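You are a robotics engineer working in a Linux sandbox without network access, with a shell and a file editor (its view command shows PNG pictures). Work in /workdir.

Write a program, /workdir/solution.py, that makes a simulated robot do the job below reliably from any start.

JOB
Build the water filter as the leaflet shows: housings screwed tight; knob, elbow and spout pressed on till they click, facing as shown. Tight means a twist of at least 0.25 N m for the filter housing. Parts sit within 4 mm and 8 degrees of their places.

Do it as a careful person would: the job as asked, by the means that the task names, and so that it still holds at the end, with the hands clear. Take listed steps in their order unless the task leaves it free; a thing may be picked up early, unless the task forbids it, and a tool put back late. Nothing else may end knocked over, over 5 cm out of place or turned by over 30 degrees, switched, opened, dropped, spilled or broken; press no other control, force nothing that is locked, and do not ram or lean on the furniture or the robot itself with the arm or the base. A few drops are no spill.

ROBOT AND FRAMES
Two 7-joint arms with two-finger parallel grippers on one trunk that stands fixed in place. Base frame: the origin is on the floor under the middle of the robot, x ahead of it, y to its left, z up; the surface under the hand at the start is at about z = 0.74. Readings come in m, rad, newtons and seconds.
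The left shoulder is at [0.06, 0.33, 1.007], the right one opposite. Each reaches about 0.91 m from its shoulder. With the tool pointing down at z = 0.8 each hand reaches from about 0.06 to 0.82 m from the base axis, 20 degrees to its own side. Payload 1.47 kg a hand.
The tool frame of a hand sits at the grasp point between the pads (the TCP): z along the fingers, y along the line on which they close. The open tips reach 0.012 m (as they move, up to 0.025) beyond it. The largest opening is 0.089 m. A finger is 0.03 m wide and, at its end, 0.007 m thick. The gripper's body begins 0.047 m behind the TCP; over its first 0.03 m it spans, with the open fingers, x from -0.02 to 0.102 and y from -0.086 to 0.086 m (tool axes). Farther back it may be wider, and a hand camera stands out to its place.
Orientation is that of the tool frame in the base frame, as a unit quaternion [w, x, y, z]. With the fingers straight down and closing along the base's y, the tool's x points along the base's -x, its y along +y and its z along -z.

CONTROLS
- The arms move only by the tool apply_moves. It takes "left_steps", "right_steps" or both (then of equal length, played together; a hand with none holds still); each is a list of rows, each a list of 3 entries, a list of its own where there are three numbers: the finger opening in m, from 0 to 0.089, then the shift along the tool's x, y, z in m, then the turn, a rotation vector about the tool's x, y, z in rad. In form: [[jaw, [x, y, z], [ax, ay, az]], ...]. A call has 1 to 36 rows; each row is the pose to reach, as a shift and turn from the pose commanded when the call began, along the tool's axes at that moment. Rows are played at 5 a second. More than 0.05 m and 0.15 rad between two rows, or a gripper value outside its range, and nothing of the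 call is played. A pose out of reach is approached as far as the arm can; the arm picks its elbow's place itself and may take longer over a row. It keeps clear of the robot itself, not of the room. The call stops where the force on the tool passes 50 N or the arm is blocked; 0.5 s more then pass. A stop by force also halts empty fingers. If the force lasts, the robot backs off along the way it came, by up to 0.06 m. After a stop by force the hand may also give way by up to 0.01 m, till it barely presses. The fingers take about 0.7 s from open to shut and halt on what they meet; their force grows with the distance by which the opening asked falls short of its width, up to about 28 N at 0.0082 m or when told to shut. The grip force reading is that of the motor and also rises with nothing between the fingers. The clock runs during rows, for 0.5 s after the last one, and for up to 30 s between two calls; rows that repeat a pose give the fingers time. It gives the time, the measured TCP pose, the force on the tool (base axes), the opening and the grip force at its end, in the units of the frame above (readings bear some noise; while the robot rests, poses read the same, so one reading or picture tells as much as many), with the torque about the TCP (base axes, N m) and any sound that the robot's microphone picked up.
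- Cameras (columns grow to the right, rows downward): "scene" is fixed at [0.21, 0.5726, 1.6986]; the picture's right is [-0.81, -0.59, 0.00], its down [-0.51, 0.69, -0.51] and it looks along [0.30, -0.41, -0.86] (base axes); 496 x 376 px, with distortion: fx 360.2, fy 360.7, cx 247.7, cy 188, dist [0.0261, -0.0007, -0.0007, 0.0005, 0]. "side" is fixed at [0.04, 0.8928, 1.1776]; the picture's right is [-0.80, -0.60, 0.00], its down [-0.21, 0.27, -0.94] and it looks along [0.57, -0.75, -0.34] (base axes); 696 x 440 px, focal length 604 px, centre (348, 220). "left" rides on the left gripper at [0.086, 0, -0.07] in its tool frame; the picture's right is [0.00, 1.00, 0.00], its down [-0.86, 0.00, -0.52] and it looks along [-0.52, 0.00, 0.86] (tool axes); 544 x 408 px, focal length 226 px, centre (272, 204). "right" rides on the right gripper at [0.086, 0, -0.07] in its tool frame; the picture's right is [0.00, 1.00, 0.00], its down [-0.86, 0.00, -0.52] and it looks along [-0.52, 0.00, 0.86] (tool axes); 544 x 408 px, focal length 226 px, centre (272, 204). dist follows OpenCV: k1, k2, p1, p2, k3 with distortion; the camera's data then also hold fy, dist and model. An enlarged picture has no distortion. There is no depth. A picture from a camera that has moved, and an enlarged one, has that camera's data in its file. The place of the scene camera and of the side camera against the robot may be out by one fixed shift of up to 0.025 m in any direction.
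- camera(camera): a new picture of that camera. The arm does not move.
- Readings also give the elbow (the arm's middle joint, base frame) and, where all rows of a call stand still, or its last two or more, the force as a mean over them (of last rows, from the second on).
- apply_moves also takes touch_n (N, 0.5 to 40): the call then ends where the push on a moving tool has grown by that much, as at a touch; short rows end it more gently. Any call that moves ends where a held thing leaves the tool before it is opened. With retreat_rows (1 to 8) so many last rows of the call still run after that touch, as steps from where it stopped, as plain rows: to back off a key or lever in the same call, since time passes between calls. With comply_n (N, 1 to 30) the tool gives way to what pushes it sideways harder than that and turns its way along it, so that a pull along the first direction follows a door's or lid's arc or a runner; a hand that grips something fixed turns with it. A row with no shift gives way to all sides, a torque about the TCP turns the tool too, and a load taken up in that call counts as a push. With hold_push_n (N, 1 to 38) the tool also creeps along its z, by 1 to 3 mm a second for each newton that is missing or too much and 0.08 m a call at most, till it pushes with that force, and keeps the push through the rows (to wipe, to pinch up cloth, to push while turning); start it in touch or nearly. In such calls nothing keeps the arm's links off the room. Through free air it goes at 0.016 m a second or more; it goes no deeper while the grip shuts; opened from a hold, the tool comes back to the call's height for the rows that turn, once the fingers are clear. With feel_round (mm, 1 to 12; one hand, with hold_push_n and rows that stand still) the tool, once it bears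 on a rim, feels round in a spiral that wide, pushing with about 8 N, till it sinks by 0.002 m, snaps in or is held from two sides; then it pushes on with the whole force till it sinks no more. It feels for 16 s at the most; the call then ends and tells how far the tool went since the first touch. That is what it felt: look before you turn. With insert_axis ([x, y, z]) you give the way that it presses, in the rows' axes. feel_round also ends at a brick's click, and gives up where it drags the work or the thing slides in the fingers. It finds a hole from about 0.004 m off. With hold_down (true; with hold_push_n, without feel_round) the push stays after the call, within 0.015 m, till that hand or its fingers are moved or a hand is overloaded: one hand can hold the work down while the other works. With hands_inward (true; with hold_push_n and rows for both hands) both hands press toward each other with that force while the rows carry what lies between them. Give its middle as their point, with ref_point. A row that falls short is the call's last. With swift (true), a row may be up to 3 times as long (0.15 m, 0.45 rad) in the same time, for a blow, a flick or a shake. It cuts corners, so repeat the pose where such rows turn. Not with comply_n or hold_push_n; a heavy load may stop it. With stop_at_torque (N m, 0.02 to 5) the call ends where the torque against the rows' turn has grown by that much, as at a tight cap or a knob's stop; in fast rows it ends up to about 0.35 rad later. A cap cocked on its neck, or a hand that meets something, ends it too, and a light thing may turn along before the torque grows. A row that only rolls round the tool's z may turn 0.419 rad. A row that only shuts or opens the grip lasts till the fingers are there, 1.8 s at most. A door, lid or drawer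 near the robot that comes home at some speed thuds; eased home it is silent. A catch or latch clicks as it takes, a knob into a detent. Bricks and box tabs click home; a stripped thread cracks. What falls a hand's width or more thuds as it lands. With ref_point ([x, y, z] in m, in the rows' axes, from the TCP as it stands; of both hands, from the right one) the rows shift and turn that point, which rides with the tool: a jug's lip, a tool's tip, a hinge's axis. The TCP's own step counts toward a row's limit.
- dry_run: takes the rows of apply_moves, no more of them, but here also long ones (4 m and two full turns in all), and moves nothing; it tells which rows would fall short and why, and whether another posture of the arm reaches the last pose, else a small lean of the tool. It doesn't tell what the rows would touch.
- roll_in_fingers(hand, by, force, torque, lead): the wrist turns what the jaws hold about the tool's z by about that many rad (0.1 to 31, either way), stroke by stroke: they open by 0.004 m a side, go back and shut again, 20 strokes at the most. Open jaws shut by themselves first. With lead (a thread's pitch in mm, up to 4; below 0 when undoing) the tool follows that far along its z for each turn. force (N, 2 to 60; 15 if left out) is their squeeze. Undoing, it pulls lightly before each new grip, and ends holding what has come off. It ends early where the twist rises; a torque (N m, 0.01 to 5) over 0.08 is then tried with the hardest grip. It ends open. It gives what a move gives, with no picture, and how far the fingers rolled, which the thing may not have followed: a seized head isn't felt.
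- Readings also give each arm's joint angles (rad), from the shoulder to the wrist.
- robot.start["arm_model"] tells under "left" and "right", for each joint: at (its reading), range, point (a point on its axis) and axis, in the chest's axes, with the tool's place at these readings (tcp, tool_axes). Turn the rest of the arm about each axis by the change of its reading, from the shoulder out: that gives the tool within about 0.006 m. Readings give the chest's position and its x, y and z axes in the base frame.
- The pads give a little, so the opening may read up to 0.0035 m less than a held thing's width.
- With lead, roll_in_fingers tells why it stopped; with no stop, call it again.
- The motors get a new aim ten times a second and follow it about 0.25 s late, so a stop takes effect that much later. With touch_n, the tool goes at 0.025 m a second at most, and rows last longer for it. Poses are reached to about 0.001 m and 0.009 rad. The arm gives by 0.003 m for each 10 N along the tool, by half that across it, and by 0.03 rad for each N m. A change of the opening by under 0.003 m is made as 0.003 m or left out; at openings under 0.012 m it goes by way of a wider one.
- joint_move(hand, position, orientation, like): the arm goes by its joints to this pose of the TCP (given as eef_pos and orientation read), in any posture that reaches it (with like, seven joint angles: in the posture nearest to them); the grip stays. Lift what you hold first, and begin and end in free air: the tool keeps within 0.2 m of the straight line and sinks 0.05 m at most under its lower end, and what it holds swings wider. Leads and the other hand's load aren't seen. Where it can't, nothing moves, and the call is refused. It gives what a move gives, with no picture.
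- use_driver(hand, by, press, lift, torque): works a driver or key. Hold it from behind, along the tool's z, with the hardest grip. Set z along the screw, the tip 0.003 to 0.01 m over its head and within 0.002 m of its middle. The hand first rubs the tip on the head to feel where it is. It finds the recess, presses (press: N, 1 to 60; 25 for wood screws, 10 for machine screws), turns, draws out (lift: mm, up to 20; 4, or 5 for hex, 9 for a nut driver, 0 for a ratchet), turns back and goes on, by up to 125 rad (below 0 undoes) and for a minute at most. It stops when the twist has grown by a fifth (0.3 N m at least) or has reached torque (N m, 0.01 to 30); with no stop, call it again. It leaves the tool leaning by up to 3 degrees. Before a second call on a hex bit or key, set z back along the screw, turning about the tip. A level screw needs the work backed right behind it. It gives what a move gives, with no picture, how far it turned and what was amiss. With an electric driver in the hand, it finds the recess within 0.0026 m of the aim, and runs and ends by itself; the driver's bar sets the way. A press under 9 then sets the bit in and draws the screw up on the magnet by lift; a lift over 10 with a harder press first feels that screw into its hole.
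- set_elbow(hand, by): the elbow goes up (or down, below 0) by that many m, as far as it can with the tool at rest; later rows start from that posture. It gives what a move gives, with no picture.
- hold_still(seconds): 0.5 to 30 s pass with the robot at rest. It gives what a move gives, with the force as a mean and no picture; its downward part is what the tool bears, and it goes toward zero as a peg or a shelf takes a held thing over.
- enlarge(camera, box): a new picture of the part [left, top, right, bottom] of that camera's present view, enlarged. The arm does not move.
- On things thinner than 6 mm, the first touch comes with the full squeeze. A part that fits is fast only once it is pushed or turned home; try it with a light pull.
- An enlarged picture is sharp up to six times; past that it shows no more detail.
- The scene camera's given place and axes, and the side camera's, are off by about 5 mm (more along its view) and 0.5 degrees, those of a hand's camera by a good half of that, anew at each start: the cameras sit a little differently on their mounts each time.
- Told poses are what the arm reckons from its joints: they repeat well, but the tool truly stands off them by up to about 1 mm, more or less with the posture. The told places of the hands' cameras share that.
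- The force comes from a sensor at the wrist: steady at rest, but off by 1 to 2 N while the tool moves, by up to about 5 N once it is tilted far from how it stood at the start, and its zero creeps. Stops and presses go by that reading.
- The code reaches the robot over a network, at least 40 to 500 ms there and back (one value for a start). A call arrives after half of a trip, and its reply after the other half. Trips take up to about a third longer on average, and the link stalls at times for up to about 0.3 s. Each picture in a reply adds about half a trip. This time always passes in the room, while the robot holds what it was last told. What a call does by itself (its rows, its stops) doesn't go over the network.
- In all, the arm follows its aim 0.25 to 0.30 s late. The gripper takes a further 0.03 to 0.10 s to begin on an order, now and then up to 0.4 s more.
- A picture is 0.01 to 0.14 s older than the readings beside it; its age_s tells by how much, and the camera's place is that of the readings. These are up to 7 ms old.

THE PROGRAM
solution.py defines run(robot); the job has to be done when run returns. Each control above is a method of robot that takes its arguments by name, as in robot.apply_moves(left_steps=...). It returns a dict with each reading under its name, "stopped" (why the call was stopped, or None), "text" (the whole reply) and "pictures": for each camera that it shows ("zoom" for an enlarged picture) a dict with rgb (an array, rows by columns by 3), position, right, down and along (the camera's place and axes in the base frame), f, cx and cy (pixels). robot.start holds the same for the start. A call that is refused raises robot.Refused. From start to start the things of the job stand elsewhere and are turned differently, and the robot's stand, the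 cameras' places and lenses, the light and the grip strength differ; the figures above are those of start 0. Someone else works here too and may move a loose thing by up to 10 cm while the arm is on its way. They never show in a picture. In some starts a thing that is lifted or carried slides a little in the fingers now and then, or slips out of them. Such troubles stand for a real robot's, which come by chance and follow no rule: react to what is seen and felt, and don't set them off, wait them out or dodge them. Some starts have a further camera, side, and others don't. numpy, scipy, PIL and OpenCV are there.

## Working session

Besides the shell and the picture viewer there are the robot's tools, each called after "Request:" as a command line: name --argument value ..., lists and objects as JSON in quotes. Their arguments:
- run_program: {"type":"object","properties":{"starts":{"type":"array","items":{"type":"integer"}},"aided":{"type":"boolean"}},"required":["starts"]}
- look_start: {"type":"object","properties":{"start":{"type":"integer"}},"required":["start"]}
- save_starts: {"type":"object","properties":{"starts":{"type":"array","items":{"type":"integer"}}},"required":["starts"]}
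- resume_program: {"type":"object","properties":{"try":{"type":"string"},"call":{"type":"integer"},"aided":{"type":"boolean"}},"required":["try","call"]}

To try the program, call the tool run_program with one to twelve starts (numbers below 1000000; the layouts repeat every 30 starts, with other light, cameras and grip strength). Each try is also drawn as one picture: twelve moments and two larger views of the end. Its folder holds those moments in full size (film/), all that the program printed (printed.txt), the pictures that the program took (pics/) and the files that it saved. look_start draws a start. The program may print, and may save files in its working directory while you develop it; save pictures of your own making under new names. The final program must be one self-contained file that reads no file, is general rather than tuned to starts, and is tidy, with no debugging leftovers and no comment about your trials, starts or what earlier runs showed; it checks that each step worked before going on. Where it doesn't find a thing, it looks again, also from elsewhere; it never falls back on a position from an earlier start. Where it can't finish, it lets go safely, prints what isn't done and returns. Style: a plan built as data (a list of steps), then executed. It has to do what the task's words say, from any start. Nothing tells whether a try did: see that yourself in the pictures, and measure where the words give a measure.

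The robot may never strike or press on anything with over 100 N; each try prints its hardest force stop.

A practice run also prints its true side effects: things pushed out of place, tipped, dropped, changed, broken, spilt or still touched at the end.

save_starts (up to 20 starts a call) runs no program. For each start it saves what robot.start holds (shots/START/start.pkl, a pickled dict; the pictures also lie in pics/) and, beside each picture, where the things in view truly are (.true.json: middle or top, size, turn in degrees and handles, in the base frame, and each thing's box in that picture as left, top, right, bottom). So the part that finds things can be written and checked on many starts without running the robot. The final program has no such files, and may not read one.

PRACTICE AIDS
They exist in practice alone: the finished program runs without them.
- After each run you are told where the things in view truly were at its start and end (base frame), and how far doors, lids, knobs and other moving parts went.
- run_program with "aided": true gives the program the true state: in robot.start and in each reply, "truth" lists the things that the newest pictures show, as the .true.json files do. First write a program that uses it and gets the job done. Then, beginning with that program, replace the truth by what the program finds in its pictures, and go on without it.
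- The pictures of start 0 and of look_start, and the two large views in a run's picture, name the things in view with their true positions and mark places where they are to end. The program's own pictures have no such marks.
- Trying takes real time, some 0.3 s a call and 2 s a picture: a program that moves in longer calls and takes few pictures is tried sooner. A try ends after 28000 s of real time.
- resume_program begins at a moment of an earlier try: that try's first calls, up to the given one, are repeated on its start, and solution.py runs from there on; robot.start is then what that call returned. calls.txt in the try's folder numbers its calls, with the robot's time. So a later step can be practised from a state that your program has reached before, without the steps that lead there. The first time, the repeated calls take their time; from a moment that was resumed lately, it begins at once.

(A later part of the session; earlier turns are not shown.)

```bash
cd /workdir; ps aux | grep t1.py | head; cat /tmp/t1.py; cat src/45_finding.py
```

```text
agent    14190  0.0  0.0   4320  2668 ?        S    13:45   0:00 grep t1.py
exec(open('/workdir/tools/plantest.py').read().split("if __name__")[0])
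for a in sys.argv[1:]:
    run,n=a.split(':'); n=int(n); d=f'/workdir/runs/{run}_start{n}'
    S,hands=first_scene(run,n); H={h.side:h for h in hands}
    k=int(re.search(r'locate v(\d+)',open(d+'/log.txt').read())[1])
    V=[load_view(f'{d}/v{i:03d}.pkl',H) for i in range(1,k+3)]
    for v in V[::-1]:
        if v.saved['things'] and len(v.saved['things'])>10: 
            h=H[v.saved['side']]; h.lens_error=v.saved['lens']; h.offset=v.saved['offset']; h.wood=v.saved['wood']
    for v in V:
        h=H[v.saved['side']]
        if v.saved['wood'] is not None: h.wood=v.saved['wood']; h.lens_error=v.saved['lens']; h.offset=v.saved['offset']
    S.things=[t for t in S.things if t.kind is not ELBOW]
    e=Thing(ELBOW,np.eye(4)); t0=time.time()
    finds=S.candidates(ELBOW,S.colours_in(V[:10]),V[:10],5,[e],needed=1)
    print(a,[('%.2f'%f.score,carry(f.pose,ELBOW.centre).round(3).tolist(),'%.2f'%f.pose[2,1]) for f in sorted(finds,key=lambda f:-f.score)[:3]],'%.0fs'%(time.time()-t0))
    S.claim([e],finds,SEEN)
    for step in PLAN[:13]:
        t=[t for t in S.every(step.kind) if not t.built_in][0]; t.pose=S.every(step.mate)[0].pose@step.seat if step.mate is BASE else S.every(step.mate)[0].pose@step.seat; t.built_in=True
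    t0=time.time(); route=find_route(hands,e,target_of(S,PLAN[13]),S)
    print('    ',' ; '.join(map(describe,route)),'%.0fs'%(time.time()-t0),flush=True)


# ---------------------------------------------------------------- finding

CELL = 0.004
WORK_AREA = ((0.2, -0.72), (1.0, 0.72))
Find = namedtuple("Find", "score kind pose")


def wood_tone(views):
    samples = np.vstack([tones(v.rgb)[v.open_sight()][::17] for v in views])
    return np.median(samples[samples[:, 0] - samples[:, 1] > 0.25], axis=0)


def halo(kind, T):
    """Points round a part, on the top that it rests on."""
    foot = (*carry(T, kind.centre)[:2], carry(T, kind.cloud)[:, 2].min() + MM)
    return around(np.arange(12) * np.pi / 6) * (kind.reach + 0.012) + foot


def resting_poses(kind, rests, yaws):
    """For each way of resting, the poses at the yaws that look different."""
    return [[turn(Z, yaw) @ rest for yaw in ([0] if kind.round and abs(rest[2, 2]) > 0.99 else yaws)] for rest in rests]


class ColourMap:
    """The colours that a set of views shows on level grids over the table.

    What is seen on the known solids counts for less, above all if they are round or it is plain and light.
    """

    def __init__(self, views, screens, known=(), area=WORK_AREA):
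        tubes = [pair for pair in known if isinstance(pair[1], Tube)]
        self.sights = [(v, (v.open_sight() & v.past(screens, 2)).astype(np.float32),
                        np.where(v.past(known, 2), 1, 0.4 + 0.3 * v.past(tubes, 2) - 0.0015 * v.colour("deck")))
                       for v in views]
        self.corner = np.array(area[0])
        self.shape = tuple(np.ceil((area[1] - self.corner) / CELL).astype(int))
        self.levels = {}

    def warp(self, view, layer, z):
        grid = np.array([[0, CELL, self.corner[0]], [CELL, 0, self.corner[1]], [0, 0, z], [0, 0, 1]])
        lens = np.array([[view.focal, 0, view.principal[0]], [0, view.focal, view.principal[1]], [0, 0, 1]])
        return cv2.warpPerspective(layer, lens @ (inverse(view.camera) @ grid)[:3], self.shape[::-1],
                                   flags=cv2.INTER_LINEAR | cv2.WARP_INVERSE_MAP).astype(np.float32)

    def level(self, colour, z):
        """The mean fit to a colour at a height, over the views that show the place."""
        key = colour, round(z / 0.006)
        if key not in self.levels:
            total, weight = 0.0, 0.3
            for view, sight, worth in self.sights:
                seen = self.warp(view, sight, key[1] * 0.006)
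                total = total + seen * self.warp(view, worth * view.colour(colour), key[1] * 0.006) / 255
                weight = weight + seen
            self.levels[key] = total / weight
        return self.levels[key]

    def share(self, colour, points):
        """For each cell, how well the points fit a colour if their origin is moved there."""
        total = np.zeros(self.shape, np.float32)
        for x, y, z in points:
            move = np.array([[1, 0, -round(y / CELL)], [0, 1, -round(x / CELL)]], np.float32)
            total += cv2.warpAffine(self.level(colour, z), move, self.shape[::-1], flags=cv2.INTER_NEAREST)
        return total / len(points)

    def match(self, kind, T):
        shares = [self.share(colour, points) for colour, points in kind.tints(T)]
        if kind.reach < 0.1:
            ground = self.share("ground", halo(kind, T))
            return (np.mean(shares, axis=0) + np.min(shares, axis=0)) / 2 * np.sqrt(ground)
        return np.mean(shares, axis=0)

    def places(self, kind, rests, yaws):
        """The likeliest places by colour alone, best first, each with the poses worth trying there."""
        groups = resting_poses(kind, rests, yaws)
        matches = [np.stack([self.match(kind, T) for T in group]) for group in groups]
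        best = cv2.GaussianBlur(np.concatenate(matches).max(0), (0, 0), 0.8)
        cells = np.argwhere((best == maximum_filter(best, 5)) & (best > 0.2))
        for i, j in sorted(cells, key=lambda cell: -best[cell[0], cell[1]]):
            poses = []
            for group, match in zip(groups, matches):
                near = match[:, max(i - 2, 0):i + 3, max(j - 2, 0):j + 3]
                by_yaw = near.max((1, 2))
                peaks = np.flatnonzero(by_yaw >= maximum_filter(by_yaw, 3, mode="wrap"))
                for k in sorted(peaks, key=lambda k: -by_yaw[k])[:3]:
                    cell = np.array(np.unravel_index(near[k].argmax(), near[k].shape)) + np.maximum((i - 2, j - 2), 0)
                    if by_yaw[k] > 0.75 * best[i, j]:
                        poses.append(shift(*(self.corner + CELL * cell)) @ group[k])
            yield poses

    def best_fits(self, kind, rests):
        """Each of the rests, at each of many yaws, moved to where its colours fit best; the best first."""
        fits = []
        for T in sum(resting_poses(kind, rests, np.arange(0, 2 * np.pi, 0.009 / kind.reach)), []):
            match = np.mean([self.share(colour, points) for colour, points in kind.tints(T)], axis=0)
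            cell = np.array(np.unravel_index(match.argmax(), match.shape))
            fits.append((match.max(), shift(*(self.corner + CELL * cell)) @ T))
        return [T for _, T in sorted(fits, key=lambda one: -one[0])]


def colour_share(colour, points, views, screens):
    values = np.concatenate([v.lookup(v.colour(colour), v.project(points)[v.shows(points, screens)])
                             for v in views] + [[]])
    return values.sum() / 255 / (len(values) + 0.2 * len(points))


def colour_fit(kind, T, views, screens=()):
    """How well the pictures show the part's colours where T puts it."""
    return float(np.mean([colour_share(colour, points, views, screens) for colour, points in kind.tints(T)]))


def holes_shown(T, view):
    """How many dark spots a picture shows in the middle of the face of a grate at T."""
    steps = np.arange(-14, 14.1, 0.5)
    pixels = view.project(carry(T, np.array([[(x, y, 15) for x in steps] for y in steps]) * MM))
    face = cv2.remap(view.smooth[..., 1], pixels.astype(np.float32), None, cv2.INTER_LINEAR)
    face = cv2.GaussianBlur(np.log(face + 0.15), (0, 0), 1)
    deep = cv2.morphologyEx(face, cv2.MORPH_BLACKHAT, np.ones((9, 9))) > 0.04
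    return np.sum(deep & (face == cv2.erode(face, np.ones((7, 7)))))


def fit_on_stem(T, views, screens):
    """Refine the pose of a spout that stands in a bush, where it can lean a little."""
    return fit(SPOUT, T, views, (2, 2, 0, 2, 2, 4), (3, 2, 1.2, 0.7), screens, pose(T[:3, 3]))


def fit_swivel(T, views, screens):
    """Find how the spout faces once it is fast, and can only swivel."""
    T = max((T @ turn(Z, swivel * DEG) for swivel in range(-45, 46)),
            key=lambda turned: sweep(SPOUT, turned, views, (1, 1, 0, 0, 0, 0), screens)[1])
    return fit(SPOUT, T, views, (1, 1, 0.7, 0, 0, 2), (1.2, 0.7), screens, pose(T[:3, 3]))


def examine(kind, poses, views, screens=()):
    """Fit the best of some rough poses to the pictures, and score it by edges and colour."""
    views = [v for v in views if v.may_show(kind, poses[0])]
    tries = []
    for T in poses:
        spans = (8, 8, 0, 0, 0, 0 if kind.round and abs(T[2, 2]) > 0.99 else 10)
        begin, edges = sweep(kind, T, views, spans, screens)
        colour = colour_fit(kind, moved(T, kind, begin), views, screens)
        tries.append((edges * np.sqrt(colour) * (1.1 if T[2, 2] > 0.99 else 1), T, spans, begin))
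    best = max(one[0] for one in tries)
    by_rest = {tuple(one[1][2, :3].round(1)): one for one in sorted(tries, key=lambda one: one[0])}
    finalists = [one for one in by_rest.values() if one[0] >= 0.75 * best]
    fits = [fit(kind, T, views, spans, screens=screens, begin=begin) for _, T, spans, begin in finalists]
    fits += [fit_on_stem(T, views, screens) for T, _ in fits if kind is SPOUT and T[2, 2] > 0.99]
    return max((judged(kind, *one, views, screens) for one in fits), key=lambda find: find.score)


def examine_leaning(kind, T, views, screens):
    """Fit a part near a rough pose, where it may lean on something."""
    views = [v for v in views if v.may_show(kind, T)]
    T = moved(T, kind, sweep(kind, T, views, (7, 7, 0, 0, 0, 0 if kind.reach < 0.04 else 5), screens)[0])
    T, support = fit(kind, T, views, (8, 8, 10, 15, 15, 0 if kind.round else 15), (5, 4, 3, 2, 1.2, 0.7), screens,
                     T @ pose(kind.centre))
    return judged(kind, T, 0.85 * support, views, screens)


def judged(kind, T, support, views, screens):
    """Score a fitted pose by its edges, its colours and the bare ground round it.

    The leaflet is printed with edges all over, so its colours count for more.
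    """
    colour = colour_fit(kind, T, views, screens)
    if kind is LEAFLET:
        return Find(colour ** 3 * ramp(support, 0, 0.35), kind, T)
    alone = 1.0
    if kind.reach < 0.1:
        ground = colour_share("ground", halo(kind, T), views, [*screens, *Thing(kind, T).placed_solids()])
        alone = ramp(ground, -0.3, 0.5) * (carry(T, kind.cloud)[:, 2].min() > TABLE - 3 * MM)
    return Find(support * np.sqrt(colour) * alone, kind, T)


def pad_outline(opening):
    """Points and tangents along the edges of the two pads, in the tool's frame."""
    tip, points, tangents = tip_reach(opening) - 0.8 * MM, [], []
    for y in (-opening / 2, opening / 2):
        for start, way, length in (((-14.7 * MM, y, tip - 3 * MM), -Z, 20),
                                   ((-12 * MM, y, tip), X, 24),
                                   ((14.7 * MM, y + np.sign(y) * 1.5 * MM, tip), np.sign(y) * Y, 4)):
            points.append(np.array(start) + np.arange(length)[:, None] * MM * way)
            tangents.append(np.tile(way, (length, 1)))
    return np.vstack(points), np.vstack(tangents)


def calibrate(hand, base, base_views, pad_view):
    """Find how the camera truly sits on the hand, from pictures of the base and of the pads.

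    The unknowns are the camera's offset (6), the base's offset (6) and the pads' gap (1).
    """
    spread = np.array([3, 3, 6, 0, 0, 0, 5, 5, 1, 0, 0, 0, 0.01]) * MM
    spread[[3, 4, 5, 9, 10, 11, 12]] = 0.5 * DEG, 0.5 * DEG, 0.5 * DEG, 0.1 * DEG, 0.1 * DEG, 2 * DEG, 0.01
    hand.lens_error = np.eye(4)
    corners = np.array([(*at, DECK + 8) for at in NECKS + [INLET, OUTLET]]) * MM
    sighted = [v.project(carry(locate(BASE, base, [v], (12, 12, 6, 0, 0, 1.5))[0], corners)) for v in base_views]

    def placed(x, i):
        if i < len(base_views):
            return moved(base, BASE, x[6:12])
        return pad_view.tool @ np.diag([1, 1 + x[12], 1, 1])

    def pixels(x, i, view, points):
        return view.project(carry(placed(x, i), points), view.told @ nudge(x[:6]))

    def gather(x):
        hand.lens_error = nudge(x[:6])
        marks = [v.visible_edges(placed(x, 0), BASE) for v in base_views]
        return marks + [pad_view.marks(placed(x, len(marks)), *pad_outline(pad_view.opening))]

    def misfit(x):
        return np.concatenate([(pixels(x, i, v, corners) - sighted[i]).ravel()
                               for i, v in enumerate(base_views)] + [x / spread])

    rough = least_squares(misfit, np.zeros(13), x_scale=spread, loss="soft_l1").x
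    x, support = settle(rough, spread, (2, 1.5, 1, 0.7, 0.6), gather, lambda x, i, m: pixels(x, i, m.view, m.points))
    hand.lens_error = nudge(x[:6])
    return placed(x, 0), support
```

```bash
cd /workdir; cat src/30_parts.py; sed -n 1,110p src/40_vision.py
```

```text
# ---------------------------------------------------------------- the parts

class Kind:
    """The shape of a part, upright as it is built in, and the ways it can lie on a top.

    The first two rests are the steady ones. Hints are shapes that only tell which colour is to be seen there.
    """

    def __init__(self, name, solids, rests=(), round_=True, hints=(), sure=True):
        self.name, self.solids, self.round, self.sure = name, solids, round_, sure
        self.cloud = np.vstack([carry(s.pose, s.surface(7 * MM)) for s in solids])
        self.centre = (self.cloud.min(0) + self.cloud.max(0)) / 2
        self.reach = np.linalg.norm(self.cloud - self.centre, axis=1).max()
        self.height = self.cloud[:, 2].max()
        self.rests = [self.resting(R) for R in rests]
        tinted = [s for s in (*solids, *hints) if s.colour]
        self.colours = [(colour, np.vstack([carry(s.pose, s.filling()) for s in tinted if s.colour == colour]))
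                        for colour in sorted({s.colour for s in tinted})]

    def tints(self, T):
        """The colours to be seen at a pose, each with its points; glass that stands shows only at its top."""
        lowest = 0.9 * self.height if T[2, 2] > 0.9 else -np.inf
        return [(colour, carry(T, points[points[:, 2] > lowest] if colour == "glass" else points))
                for colour, points in self.colours]

    def resting(self, R):
        """The pose, turned by R, that has its middle over the origin and rests on z = 0."""
        middle = carry(R, self.centre)
        lowest = min(carry(R @ s.pose, s.surface(1.5 * MM))[:, 2].min() for s in self.solids)
        return shift(-middle[0], -middle[1], -lowest) @ R

    def off_rest(self, T):
        """The angle between poses and the nearest way of resting on a top."""
        ups = np.array([rest[2, :3] for rest in self.rests])
        if self.round:
            return np.abs(np.arccos(np.clip(T[..., 2, 2:3], -1, 1)) - np.arccos(ups[:, 2])).min(-1)
        return np.arccos(np.clip(T[..., 2, :3] @ ups.T, -1, 1)).min(-1)

    def tipped(self):
        """Poses in which a part may lean on others or, unless its two ends are alike, lie the wrong way up."""
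        pitches = range(0, 181 if len(self.solids) > 1 else 91, 18)
        turns = (product(pitches, [0]) if self.round
                 else {*product(pitches, (90, 270)), *product((72, 90, 108), range(0, 360, 18))})
        rests = [self.resting(turn(Y, pitch * DEG) @ turn(Z, roll * DEG)) for pitch, roll in turns]
        return [raised(T, TABLE + height * MM) for T in rests for height in (0, BOARD, DECK)]


class Thing:
    """A part on the table.

    haunts are the poses that it was lately taken from or brought to, mirages the places where
    a closer look did not find it, and screwed is how far (rad) it has been turned down a thread.
    """

    def __init__(self, kind, T):
        self.kind, self.pose, self.haunts, self.mirages = kind, T, [], []
        self.built_in = self.fast = self.strayed = False
        self.screwed = 0.0

    @property
    def middle(self):
        return carry(self.pose, self.kind.centre)

    @property
    def cloud(self):
        return carry(self.pose, self.kind.cloud)

    @property
    def leans(self):
        return self.pose[2, 2] < 0.99 and self.kind.off_rest(self.pose) > 8 * DEG

    def sits_at(self, seat):
        askew = (angle_between(self.pose[:3, 2], seat[:3, 2]) if self.kind.round
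                 else np.linalg.norm(rotation_vector(self.pose, seat)))
        return distance(self.pose, seat) < 4 * MM and askew < 7 * DEG

    def placed_solids(self):
        return [(self.pose, solid) for solid in self.kind.solids]


def spout_solids():
    bend = np.linspace(0, np.pi, 11)
    course = [(0, 0, 30)] + [(35.5 * np.cos(a) - 35.5, 0, 103 + 35.5 * np.sin(a)) for a in bend]
    course = np.array(course + [(-71, 0, 89)], float)
    pipe = [Tube(4.6, 0, np.linalg.norm(b - a), at=a, axis=b - a, edges="sides", colour="busy")
            for a, b in zip(course, course[1:])]
    return [Tube(5.5, -16, 0, bevel=0.6, edges="foot sides"), Tube(8.8, 0, 30)] + pipe


UPRIGHT, ON_SIDE, UPSIDE_DOWN = np.eye(4), turn(Y, 90 * DEG), turn(Y, 180 * DEG)
DECK = 32
NECKS = [(0, 85), (0, 0), (0, -85)]
INLET, OUTLET, VALVE, CUP_SEAT = (-71, 100), (10, -165), (-71.3, -85), (-61.2, -165)

PLINTH = ((-98.3, 48.3), (-197.2, 127.3), (0, DECK))
OUTLINE = Kind("outline of the base", [Block(*PLINTH, edges="top")], round_=False)
BASE = Kind("base", [Block(*PLINTH, colour="white")]
            + [Tube(22, 0, 14.5, 19.8, at=(*at, DECK), colour="dark") for at in NECKS]
            + [Tube(7, 0, 17, at=(*at, DECK), edges="") for at in NECKS]
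            + [Tube(12, 0, 17, 5.8, at=(*at, DECK), colour="dark") for at in (INLET, OUTLET)]
            + [Tube(9.8, 0, 2, at=(*VALVE, DECK)), Tube(3.5, 2, 16, at=(*VALVE, DECK), edges=""),
               Tube(31.5, 0, 5.5, 28.7, at=(*CUP_SEAT, DECK), edges="")], [UPRIGHT], round_=False)
RING = Kind("sealing ring", [Hoop(28, 0, 4, 22.5, colour="red")], [UPRIGHT])
CARTRIDGES = {name: Kind(name + " cartridge", [Tube(17.5, 0, 74, 7.7, colour=side)], [UPRIGHT, ON_SIDE],
                         hints=[Tube(17.5, 72, 74, 7.7, colour=top)])
              for name, side, top in (("white", "pale", "white"), ("black", "dark", "grey"), ("blue", "blue", "blue"))}
PLUG = Kind("end plug", [Tube(7, 0.8, 9, bevel=0.1, edges="foot sides"), Tube(14.9, 9.1, 16.9, colour="green", bevel=0),
                         Tube(6.2, 0, 9, edges=""), Tube(13.8, 8, 18, edges="")],
            [UPRIGHT, ON_SIDE, UPSIDE_DOWN, turn(Y, 45 * DEG)])
HOUSING = Kind("filter housing", [Tube(28.5, 0, 14, 24, colour="dark"), Tube(26, 14, 95.4, colour="glass", bevel=0.2),
                                  Tube(22.5, 94, 98, colour="glass", edges="")],
               [UPRIGHT, turn(Y, 91.7 * DEG), UPSIDE_DOWN])
KNOB = Kind("tap knob", [Tube(14, 0, 19, colour="dark", bevel=0.6)], [UPRIGHT, ON_SIDE])
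ELBOW = Kind("inlet elbow", [Tube(5.5, 0, 16, colour="blue", bevel=0.6),
                             Tube(9.5, 16, 39.5, colour="blue", bevel=0.1),
                             Tube(7.3, 39.5, 42, edges="top"),
                             Tube(6.5, 8, 17, at=(0, 0, 32), axis=Y, colour="blue", bevel=0.1),
                             Tube(4.5, 17, 30, at=(0, 0, 32), axis=Y, colour="blue", bevel=0.6)],
             [turn(X, 90 * DEG) @ turn(Z, side * roll * DEG) for roll in (99.6, 10.5, 31, 52) for side in (1, -1)],
             round_=False)
CUP = Kind("drip cup", [Tube(28, 0, 20, 25.3, colour="dark"), Tube(25.3, 0, 2, colour="dark", edges="")], [UPRIGHT])
GRATE = Kind("drip grate", [Tube(24.8, 0, 5, edges="underside"), Tube(28, 5, 13, edges="underside"),
                            Tube(27.2, 13, 15, colour="steel", edges="top")], [UPRIGHT])
SPOUT = Kind("spout", spout_solids(), [turn(X, 90 * DEG), turn(X, -90 * DEG)], round_=False)

BOARD = 11.7
RACK = Kind("ring rack", [Block((-34, 34), (-126, 126), (0, BOARD), edges="top")]
            + [Block((side * 13, side * 35), (y - 3, y + 3), (BOARD, 20))
               for side in (-1, 1) for y in (-85, 0, 85)], round_=False)
STAND = Kind("spout stand", [Block((-45, 45), (-35, 125), (0, BOARD), edges="top"),
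                             Tube(10, BOARD, 28), Tube(10, BOARD, 28, 5.8, at=(0, 90, 0))], round_=False)
SLOPE = turn(Y, -55 * DEG)
LEAFLET = Kind("leaflet", [Block((0, 320), (-210, 210), (-3, 0), SLOPE, edges="top"),
                           Block((0, 180), (-210, 210), (0, 3))], round_=False,
               hints=[Block((5, 90), (-230, 230), (-1, 0), SLOPE, "grey"),
                      Block((-16, -6), (-210, 210), (0, 1), colour="wood")]
               + [Block((0, 90), (side * 218, side * 230), (-1, 0), SLOPE, "wood") for side in (-1, 1)])


# ---------------------------------------------------------------- seeing

EDGE_FLOOR, EDGE_FULL = 0.008, 0.04
Marks = namedtuple("Marks", "view scale points pixels normals")


def ramp(value, zero, one):
    return np.clip((value - zero) / (one - zero), 0, 1)


def tones(rgb):
    """Redness, blueness and lightness, as logarithms."""
    red, green, blue = np.moveaxis(np.log(cv2.GaussianBlur(rgb, (0, 0), 0.8) + 0.02), -1, 0)
    return np.stack([red - green, blue - green, green], axis=-1)


def colour_layers(tone):
    """How well each pixel fits the parts' colours, from its tone against the table's wood."""
    red, blue, light = np.moveaxis(tone, -1, 0)
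    cool = blue - red
    plain = ramp(cool, 0.95, 0.75) * ramp(red + blue, -0.45, -0.25)
    grey = ramp(cool, 0.17, 0.35) * plain
    slope = np.hypot(*np.gradient(light))
    layers = {"grey": grey,
              "busy": ramp(cv2.GaussianBlur(slope, (0, 0), 1.5), 0.03, 0.09),
              "white": grey * ramp(light, -0.3, 0.1),
              "glass": grey * ramp(light, -0.7, -0.4) * ramp(light, 0.55, 0.25),
              "dark": np.maximum(grey * ramp(light, 0.15, -0.2), ramp(light, -0.9, -1.2) * plain),
              "pale": ramp(cool, 0.06, 0.2) * plain * ramp(light, -0.8, -0.3),
              "red": ramp(red, 0.12, 0.35),
              "green": ramp(red + blue, -0.4, -0.7) * ramp(red, -0.3, -0.5),
              "blue": ramp(cool, 0.75, 1.05) * ramp(blue, 0.35, 0.5),
              "wood": ramp(np.hypot(red, blue), 0.22, 0.12) * ramp(light, -1.2, -0.9)}
    layers["other"] = 1 - layers["wood"]
    layers["deck"] = grey * ramp(light, -0.6, -0.3) * (1 - layers["busy"])
    layers["steel"] = np.maximum(grey * ramp(light, -1.1, -0.7), layers["busy"])
    layers["ground"] = np.maximum(layers["wood"], grey * ramp(light, 0.0, 0.3))
    return {name: (255 * layer).astype(np.uint8) for name, layer in layers.items()}


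class View:
    """One picture of a hand's camera, with the place that it was taken from."""

    def __init__(self, hand, picture):
        self.hand, self.opening = hand, hand.opening
        axes = np.stack([picture[name] for name in ("right", "down", "along")], axis=1)
        self.told = pose(picture["position"], Rotation.from_matrix(axes).as_matrix())
        self.focal = picture["f"]
        self.principal = np.array([picture["cx"], picture["cy"]]) - 0.5
        self.rgb = np.asarray(picture["rgb"], np.float32) / 255
        self.size = np.array(self.rgb.shape[1::-1])
        self.smooth = cv2.GaussianBlur(np.sqrt(self.rgb), (0, 0), 0.8)
        self.made = {}

    @property
    def camera(self):
        return self.hand.offset @ self.told @ self.hand.lens_error

    @property
    def tool(self):
        return self.hand.offset @ self.told @ inverse(CAMERA_MOUNT)

    def project(self, points, camera=None):
        local = carry(inverse(self.camera if camera is None else camera), points)
        return self.focal * local[..., :2] / np.maximum(local[..., 2:], 1e-3) + self.principal

    def pixels_per_metre(self, point):
        return self.focal / max(carry(inverse(self.camera), point)[2], 0.03)

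    def inside(self, pixels, margin=1):
        return ((pixels >= margin) & (pixels <= self.size - 1 - margin)).all(-1)

    def lookup(self, layer, pixels):
        cells = np.clip(np.rint(pixels), 0, self.size - 1).astype(int)
        return layer[cells[..., 1], cells[..., 0]]

    def own_solids(self):
        return [(self.tool, solid) for solid in finger_solids(self.opening) + HAND_BODY[:1]]

    def past(self, screens, margin):
        """Where the picture is not covered by (pose, solid) pairs, with a margin in pixels."""
        mask = np.ones(self.rgb.shape[:2], np.uint8)
        for T, solid in screens:
            points = carry(T @ solid.pose, solid.surface(0.01))
            points = points[carry(inverse(self.camera), points)[:, 2] > 0.01]
            if len(points):
                cv2.fillConvexPoly(mask, cv2.convexHull(self.project(points).astype(np.int32)), 0)
        mask[[0, -1]] = mask[:, [0, -1]] = 0
        return cv2.erode(mask, np.ones((2 * margin + 1,) * 2, np.uint8)).astype(bool)

    def open_sight(self):
        if self.made.get("lens") is not self.hand.lens_error:
            self.made.update(lens=self.hand.lens_error, open=self.past(self.own_solids(), 3))
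        return self.made["open"]

    def edge_layers(self):
        """Edge strength from 0 to 255, for eight directions of the edge's normal."""
        if "edges" not in self.made:
            gx, gy = (cv2.Sobel(self.smooth, -1, *order, scale=1 / 8) for order in ((1, 0), (0, 1)))
            layers = []
            for c, s, _ in around(np.arange(8) * np.pi / 8):
                across = np.linalg.norm(c * gx + s * gy, axis=2)
                along = np.linalg.norm(c * gy - s * gx, axis=2)
                ridge = across - along - 0.5 * cv2.GaussianBlur(across, (0, 0), 2.5)
                layers.append(np.sqrt(np.clip((ridge - 0.002) / 0.025, 0, 1)) * 255)
            self.made["edges"] = np.stack(layers).astype(np.uint8)
        return self.made["edges"]
```

```bash
cd /workdir; cat src/70_handling.py
```

```text
# ---------------------------------------------------------------- looking, taking and putting

SURVEY = [(0.50, 0.03, -0.08), (0.62, 0.16, 0.05), (0.52, 0.32, -0.1), (0.68, 0.47, 0.02), (0.52, 0.52, -0.03)]
SECOND_SURVEY = [(0.40, 0.10, 0.03), (0.74, 0.18, -0.05), (0.42, 0.42, 0.06), (0.76, 0.40, -0.12)]
NEAR_SURVEY = [(-0.04, 0.04, -0.08), (0.03, 0.0, 0.06), (0.0, -0.05, -0.02)]
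HOVER, SPOUT_WEIGHT = 0.025, 0.75
SWIVELS = np.arange(-36, 37, 12) * DEG


def hover_over(thing, T):
    return drawn_back(T, np.clip(thing.cloud[:, 2].max() + 0.045 - T[2, 3], 0.07, 0.1))


def between_pads(kind, hold, opening):
    """Whether both pads touch a part that has this pose in the tool's frame."""
    tip = tip_reach(opening)
    for y in (-opening / 2, opening / 2):
        pad = np.array(list(product(np.linspace(-PAD_HALF, PAD_HALF, 13), [y], np.linspace(tip - 0.036, tip, 15))))
        if min(s.depth(carry(inverse(hold @ s.pose), pad)).min() for s in kind.solids) > 2.5 * MM:
            return False
    return True


class Worker:
    """The two hands and what they know of the table."""

    def __init__(self, robot):
        self.scene, self.lost = Scene(), []
        self.hands = [Hand(robot, "left"), Hand(robot, "right")]

    # -- getting about

    def hand_at(self, thing):
        return min(self.hands, key=lambda hand: distance(hand.pose, thing.pose))

    def make_way(self, hand):
        """Park the other hand, and this one too if its arm has twisted."""
        for other in self.hands:
            if other is not hand or (hand.twisted(0.8) and not hand.held):
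                self.park(other)

    def travel(self, hand, goal, jaw=None):
        """Go to a pose through free air."""
        self.make_way(hand)
        self.fly(hand, goal, jaw)

    def fly(self, hand, goal, jaw=None):
        poses = Room(self.scene, [hand.held]).path(hand, goal, max(jaw or 0, hand.opening))
        hand.jaw = jaw or hand.jaw
        stopped = hand.play(poses)
        self.check_hold(hand)
        if stopped:
            raise Trouble(f"the {hand.side} hand was stopped on its way")
        if hand.elbow[2] < hand.shoulder[2]:
            hand.lift_elbow()

    def park(self, hand):
        if distance(hand.pose, hand.home) > 0.01:
            self.fly(hand, hand.home)
        if hand.twisted(0.3) or distance(hand.pose, hand.home) > 0.01:
            hand.untwist()

    def miss(self, thing, why):
        """Note that a thing has to be looked for, and give up this try."""
        thing.built_in = False
        self.lost.append(thing)
        raise Trouble(f"the {thing.kind.name} {why}")

    def check_hold(self, hand):
        if hand.held and (hand.slipped or hand.opening < 2.5 * MM):
            thing, hand.held = hand.held, None
            hand.set_jaw(max(hand.opening + 8 * MM, 20 * MM))
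            self.miss(thing, "slipped out of the fingers")

    # -- looking

    def overview(self, hand, places, height=0.41):
        views = []
        for x, y, ahead in places:
            self.travel(hand, hand.viewpoint(np.array([x, y * hand.sign, TABLE]), height, 90 * DEG, ahead * X), WIDEST)
            views.append(hand.wide_view())
        return views

    def calibrate(self, hand, base):
        """Find how the hand's camera sits; gives the base's pose as this hand sees it."""
        middle, views = carry(base.pose, (-0.03, -0.02, DECK * MM)), []
        for turned, aside in ((50, -0.06 * X), (150, 0.05 * hand.sign * Y), (250, -0.06 * X + 0.1 * hand.sign * Y)):
            self.travel(hand, hand.viewpoint(middle, 0.26, turned * DEG, aside), 0.056)
            hand.play([hand.aim])
            views.append(hand.picture((108, 24, 436, 270)))
        self.travel(hand, hand.viewpoint(np.array([0.5, 0.35 * hand.sign, TABLE]), 0.3, 180 * DEG), 0.056)
        seen, support = calibrate(hand, base.pose, views, hand.picture((172, 215, 372, 365)))
        if support < CLEAR:
            raise Trouble(f"the {hand.side} camera does not show the base clearly")
        return frame((*seen[:2, 3], TABLE), Z, seen[:3, 0])

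    def survey(self):
        """Find everything on the table, and how the cameras sit on the hands."""
        self.scene, views = Scene(), []
        for hand in self.hands:
            views += self.overview(hand, SURVEY)
            hand.wood = wood_tone(views[-len(SURVEY):])
        base = Thing(BASE, np.eye(4))
        if self.scene.search([base], views, SEEN, rests=[shift(z=TABLE)], yaws=FACING):
            raise Trouble("the base was not found")
        left, right = self.hands
        base.pose = self.calibrate(right, base)
        left.correct_by(pose((base.pose - self.calibrate(left, base))[:3, 3]))
        for hand in self.hands:
            if self.scene.take_stock(views, GOOD):
                views += self.overview(hand, SECOND_SURVEY, 0.33)
        self.scene.take_stock(views, SURE)
        self.scene.note_clutter(views)

    def look_down_on(self, hand, thing, aside=(0, 0, 0)):
        top, room = np.array([*thing.middle[:2], thing.cloud[:, 2].max()]), Room(self.scene)
        for height, turned in product((0.19, 0.23, 0.28), (110, 180, 250)):
            T = hand.viewpoint(top, height, turned * DEG, aside)
            if min(room.hand_gaps(T, hand.opening).values()) > NEAR and hand.strain(T) < 4:
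                break
        self.travel(hand, T)
        hand.play([hand.aim])
        return hand.view_of(thing.cloud, 0.02)

    def look_all_round(self, thing, views):
        """Settle how a thing leans, with close pictures from three sides besides the views."""
        hand = min(self.hands, key=lambda hand: -hand.sign * thing.middle[1])
        sides = [self.look_down_on(hand, thing, 0.07 * aside) for aside in around(np.array([60, 180, 300]) * DEG)]
        self.scene.search_closely([thing], [view for view in views if view.may_show(thing.kind, thing.pose)][-3:]
                                  + sides, SEEN)

    def review(self, point, lost=()):
        """Look round a point, and farther till the lost things are found; notes whatever has moved."""
        x, y, _ = point
        hands = sorted(self.hands, key=lambda hand: -hand.sign * y)
        near = [(x + dx, abs(y) + dy, ahead) for dx, dy, ahead in NEAR_SURVEY]
        rounds = [(hands[0], near, 0.33, SURE), (hands[0], SURVEY, 0.41, SURE), (hands[1], SURVEY, 0.41, SURE),
                  (hands[0], SECOND_SURVEY, 0.33, SURE), (hands[1], SECOND_SURVEY, 0.33, SEEN)]
        views = []
        for hand, places, height, least in rounds:
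            views += self.overview(hand, places, height)
            wanted = list(dict.fromkeys([*lost, *self.scene.doubtful(views)]))
            unseen = self.scene.search_closely(wanted, views, least)
            for thing in wanted:
                if thing.leans and thing not in unseen:
                    self.look_all_round(thing, views)
            lost = [thing for thing in lost if thing in unseen]
            if not lost:
                return
        self.scene.things = [thing for thing in self.scene.things if thing not in lost]
        raise Trouble(f"the {lost[0].kind.name} was not found")

    def sight_base(self):
        """See by its outline whether the base has been pushed; if it has gone far, look for everything again."""
        base = self.scene.every(BASE)[0]
        hand = self.hand_at(base)
        self.travel(hand, hand.viewpoint(base.middle, 0.3, 200 * DEG), WIDEST)
        hand.play([hand.aim])
        T, support = locate(OUTLINE, base.pose, [hand.view_of(base.cloud, 0.02)], (8, 8, 0, 0, 0, 2.5),
                            self.scene.screens([base]))
        if support < SURE:
            views = [view for hand in self.hands for view in self.overview(hand, SURVEY)]
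            finds = self.scene.candidates(BASE, self.scene.colours_in(views), views, 5, self.scene.things,
                                          [shift(z=TABLE)], FACING)
            T, support = max((locate(OUTLINE, find.pose, views, (8, 8, 0, 0, 0, 2.5)) for find in finds),
                             key=lambda one: one[1], default=(T, 0))
            if support > SURE and distance(T, base.pose) > 7 * MM:
                self.scene.move_base(T)
                self.review(base.middle)
        elif np.abs(carry(T, BASE.cloud) - base.cloud).max() > 1.5 * MM:
            self.scene.move_base(T)

    def sight(self, thing, views, span):
        """Correct a resting thing's pose from close pictures; gives how well it was seen.

        The spout and the elbow, once they stand on their stems, may have swivelled far.
        """
        kind, screens = thing.kind, self.scene.screens([thing])
        on_stem = not kind.round and thing.pose[2, 2] > 0.99
        spin = 0 if kind.round and abs(thing.pose[2, 2]) > 0.99 else 8
        if kind is SPOUT and thing.fast:
            fits = [fit_swivel(thing.pose, views, screens)]
        else:
            fits = [locate(kind, thing.pose @ turn(Z, swivel), views, (span, span, 0, 0, 0, spin), screens)
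                    for swivel in (SWIVELS if on_stem else [0])]
            if kind is SPOUT and on_stem:
                fits = [fit_on_stem(T, views, screens) for T, _ in fits]
            elif kind is SPOUT:
                fits = [locate(kind, self.scene.laid_down(kind, fits[0][0]), views, (span, span, 0, 0, 0, 4), screens)]
        T, score = max(((T, support * np.sqrt(colour_fit(kind, T, views, screens))) for T, support in fits),
                       key=lambda one: one[1])
        if score > SEEN:
            thing.pose = frame(T[:3, 3], Z, T[:3, 0]) if on_stem else T
        return score

    def sight_held(self, hand, view):
        """Correct the pose in which the hand holds its thing; gives whether it was seen.

        A ring may droop, and other things may have slid down between the pads, before or after
        they were turned over. As one picture hardly tells depth, these need a clearly better fit.
        """
        kind, T = hand.held.kind, view.tool @ hand.hold
        pads = view.tool @ shift(z=tip_reach(hand.opening) - (3 if kind is RING else 10) * MM)
        sway, spin = 3 if kind is RING else 1, 0.7 if kind.round else 3

        def drooped():
            rough = locate(kind, T, [view], (4, 0, 0, 16, 12, 0), pivot=pads)[0]
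            return fit(kind, rough, [view], (3, sway, 0, 5, 5, 0), pivot=pads)

        def track(way):
            return frame(pads[:3, 3], way, np.cross(pads[:3, 1], way))

        def slid(way, swing=10):
            rough = locate(kind, pose(0.01 * unit(way)) @ T, [view], (0, 0, 11, 0, swing, 0), pivot=track(way))[0]
            return fit(kind, rough, [view], (0, sway, 3, 0.7, 0.3 * swing, spin), pivot=track(way))

        once_down = -T[:3, :3] @ hand.held.haunts[0][2, :3]
        ways = [-Z] if once_down[2] < -0.9 else [-Z, once_down, once_down - Z]
        shifted = drooped() if kind is RING else max(map(slid, ways), key=lambda one: one[1])
        free = fit(kind, shifted[0], [view], (3, sway, 3, 0.7, 3, spin), pivot=pads)
        if kind is SPOUT:
            still = fit(kind, T, [view], (0, sway, 1, 0.7, 0, spin), pivot=track(-Z))
            fits = [(still, 0), (slid(-Z, 0), 0.15), (free, 0.3)]
        else:
            still = fit(kind, T, [view], (3, sway, 0, 0.7, 3, spin), (3, 2, 1.2, 0.7), pivot=pads)
            fits = [(still, 0), (shifted, 0.08), (free, 0.14)]
        possible = [one for one in fits if between_pads(kind, inverse(view.tool) @ one[0][0], hand.opening)]
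        (T, support), _ = max(possible or fits[:1], key=lambda one: one[0][1] - one[1])
        if support > CLEAR:
            hand.hold, hand.held.pose = inverse(view.tool) @ T, T
        return support > CLEAR

    # -- taking and putting

    def rehearse(self, move):
        """Whether the arm can follow a move from where it stands; if not, the poses at fault are shunned."""
        hand, grip, goal = move.hand, move.thing.pose @ move.hold, move.target.pose @ move.hold
        stop = hand.first_miss([hover_over(move.thing, grip), grip, raised(grip, 0.07),
                                raised(goal, move.target.depth + HOVER), goal])
        if stop is not None:
            hand.shunned += [grip] if stop < 3 else [goal] if stop > 3 else [grip, goal]
        return stop is None

    def shun(self, grip):
        for hand in self.hands:
            hand.shunned.append(grip)

    def approach(self, move, rehearsed):
        """Hover over a thing and see just where it lies; gives whether the arm can follow the move."""
        hand, thing = move.hand, move.thing
        self.make_way(hand)
        if rehearsed and not self.rehearse(move):
            return False
        thing.haunts = [thing.pose, raised(move.target.pose, -move.target.short)]
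        views = [self.look_down_on(hand, thing)] if thing.kind is SPOUT else []
        self.travel(hand, hover_over(thing, thing.pose @ move.hold), move.grip.opening)
        hand.play([hand.aim])
        views.append(hand.view_of(thing.cloud, 0.02))
        score = self.sight(thing, views, 6)
        if (score < PLAIN or thing.strayed) and self.scene.reconsider(thing, views, score):
            raise Trouble(f"the {thing.kind.name} lies another way than it seemed")
        if score < SEEN:
            thing.mirages.append(thing.middle)
            self.miss(thing, "is not where it was")
        return not rehearsed or self.rehearse(move)

    def take(self, move):
        hand, thing = move.hand, move.thing
        grip = thing.pose @ move.hold
        hand.go(hover_over(thing, grip))
        if hand.go(drawn_back(grip, 4 * MM), 0.02, touch_n=6):
            self.shun(grip)
            self.miss(thing, "was in the fingers' way")
        hand.go_exactly(grip, touch_n=6)
        if thing.kind is RING and thing.pose[2, 3] < self.scene.floor(thing.middle) + 2 * MM:
            hand.go(raised(grip, -3 * MM), 0.001, touch_n=3)
        hand.free_force = hand.force
        hand.set_jaw(0)
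        least, most = ((3 * MM, WIDEST) if move.grip.rough else (3 * MM, 12 * MM) if thing.kind is RING
                       else move.grip.width + np.array([-3.5, 2]) * MM)
        if not least < hand.opening < most:
            hand.set_jaw(move.grip.opening)
            self.shun(grip)
            self.miss(thing, "did not come between the fingers")
        hand.hold = inverse(hand.pose) @ thing.pose
        hand.hold[1, 3] = inverse(move.hold)[1, 3]
        hand.held, hand.grip, hand.slipped, thing.haunts[0] = thing, move.grip, False, thing.pose
        self.lift(hand)

    def lift(self, hand):
        """Lift what has been gripped; if it sticks, or its stand comes up too, put it back."""
        thing, grip = hand.held, hand.aim
        stuck = hand.go(raised(grip, 0.035), 0.005, rest=3 * (thing.kind is SPOUT), touch_n=25 if thing.fast else 10)
        self.check_hold(hand)
        if stuck or (thing.kind is SPOUT and -hand.push()[2] > 2 * SPOUT_WEIGHT):
            hand.go(grip, 0.003, touch_n=4 + 10 * bool(stuck))
            self.let_go(hand)
            raise Trouble(f"the {thing.kind.name} does not come free")
        thing.fast, thing.screwed = False, 0.0

    def line_up(self, hand, target):
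        """Hover over the target and look at it and at the held thing; gives the target's pose as seen."""
        thing, mate = hand.held, target.mate
        self.travel(hand, raised(target.pose @ inverse(hand.hold), target.depth + HOVER))
        hand.play([hand.aim])
        self.check_hold(hand)
        points = np.vstack([thing.cloud, carry(target.pose, thing.kind.cloud)])
        view = hand.view_of(points[points[:, 2] < hand.pose[2, 3] + 0.02], 0.02)
        if not self.sight_held(hand, view):
            raise Trouble(f"the {thing.kind.name} has turned in the fingers")
        if mate is None or mate.kind is BASE:
            return target.pose
        screens = self.scene.screens([mate])
        if len(view.visible_edges(mate.pose, mate.kind, screens).points) < 25:
            return target.pose
        T, support = locate(mate.kind, mate.pose, [view], (3, 3, 0, 0, 0, 0), screens)
        if support < SEEN:
            self.miss(mate, "is not in its place")
        return pose(0.6 * (T - mate.pose)[:3, 3]) @ target.pose

    def lower(self, hand, T, depth):
        """Lower the held thing till it bears; gives whether it is in its place.

        If it bears on a rim, it gets a gentle push, and then the hand feels round for the way in.
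        """
        def on_rim():
            self.check_hold(hand)
            return touched and depth and hand.pose[2, 3] - T[2, 3] > min(depth / 2, 5 * MM)

        hand.go_exactly(raised(T, depth + HOVER))
        hand.clicked, hand.free_force = False, hand.force
        touched = (hand.go(raised(T, depth + 5 * MM), 0.005, rest=3, touch_n=4)
                   or hand.go(raised(T, -10 * MM), 0.0015, touch_n=3))
        if on_rim():
            hand.go(raised(T, -10 * MM), 0.001, touch_n=7)
        if on_rim():
            hand.play([hand.aim] * 2, hold_push_n=8, feel_round=4, insert_axis=(-hand.aim[2, :3]).tolist())
        for _ in range(4):
            if np.linalg.norm(hand.push()[:2]) > 3:
                hand.give_way()
        self.check_hold(hand)
        return touched and hand.pose[2, 3] - T[2, 3] < (max(depth - 3 * MM, 3 * MM) if depth else 12 * MM)

    def settle_in(self, hand, aimed, depth):
        """Lower the held thing to the pose that aimed() gives; gives whether it went in.

        Further tries go a little along the line of sight, where the camera errs most.
        """
        for along in (0, 3.5 * MM, -3.5 * MM):
            T = aimed() @ inverse(hand.hold)
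            sight = unit(T[:3, :3] @ CAMERA_MOUNT[:3, 3] * (1, 1, 0))
            if self.lower(hand, pose(along * sight) @ T, depth):
                return True
            hand.go(raised(hand.aim, depth + HOVER), 0.006)
        return False

    def put(self, hand, target):
        """Bring the held thing to rest at the target, still in the fingers."""
        if not self.settle_in(hand, lambda: self.line_up(hand, target), target.depth):
            raise Trouble(f"the {hand.held.kind.name} does not go in")

    def withdraw(self, hand, thing):
        """Take the hand away from a thing, slowly while the fingers are beside it."""
        clear = drawn_back(hand.aim, 0.035)
        hand.play(hand.between(hand.aim, clear, 0.005) + hand.between(clear, hover_over(thing, hand.aim), 0.015))

    def let_go(self, hand, lands=None):
        thing, hand.held = hand.held, None
        hand.set_jaw(hand.grip.loose)
        thing.pose = thing.pose if lands is None else lands
        self.withdraw(hand, thing)

    def set_down(self, hand, place):
        """Set the held thing down; it is let go only once it bears on something, and then has to be looked at."""
        thing = hand.held
        depth = 16 * MM if not thing.kind.round and place[2, 2] > 0.99 else 0
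        if hand.twisted(1.2):
            self.park(hand)
        self.travel(hand, raised(place @ inverse(hand.hold), 2 * HOVER))
        if not (depth and self.settle_in(hand, lambda: place, depth)
                or hand.go(raised(place @ inverse(hand.hold), -0.05), 0.002, touch_n=3)):
            raise Trouble(f"the {thing.kind.name} cannot be set down")
        self.check_hold(hand)
        self.let_go(hand)
        self.lost.append(thing)

    def lay_aside(self, move):
        """Take a thing out of an awkward place, lay it on the free table and see how it comes to rest."""
        hand, thing = move.hand, move.thing
        self.make_way(hand)
        if self.rehearse(move):
            thing.haunts = [thing.pose, move.target.pose]
            self.travel(hand, hover_over(thing, thing.pose @ move.hold), move.grip.opening)
            self.take(move)
            self.set_down(hand, move.target.pose)
            self.recover()

    def free_hands(self):
        for hand in sorted(self.hands, key=lambda hand: hand.pose[2, 3]):
            if hand.aim[2, 3] < 0.85 or (hand.held and hand.aim[2, 3] < 0.9):
                hand.go(raised(hand.aim, min(0.9 - hand.aim[2, 3], 0.08)), 0.02)
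            if hand.held:
                self.set_down(hand, hand.held.haunts[0])

    def recover(self):
        """Get the hands free, and find what went astray in the last try."""
        self.free_hands()
        lost, self.lost = self.lost, []
        if lost:
            self.review(lost[0].middle, lost)
```

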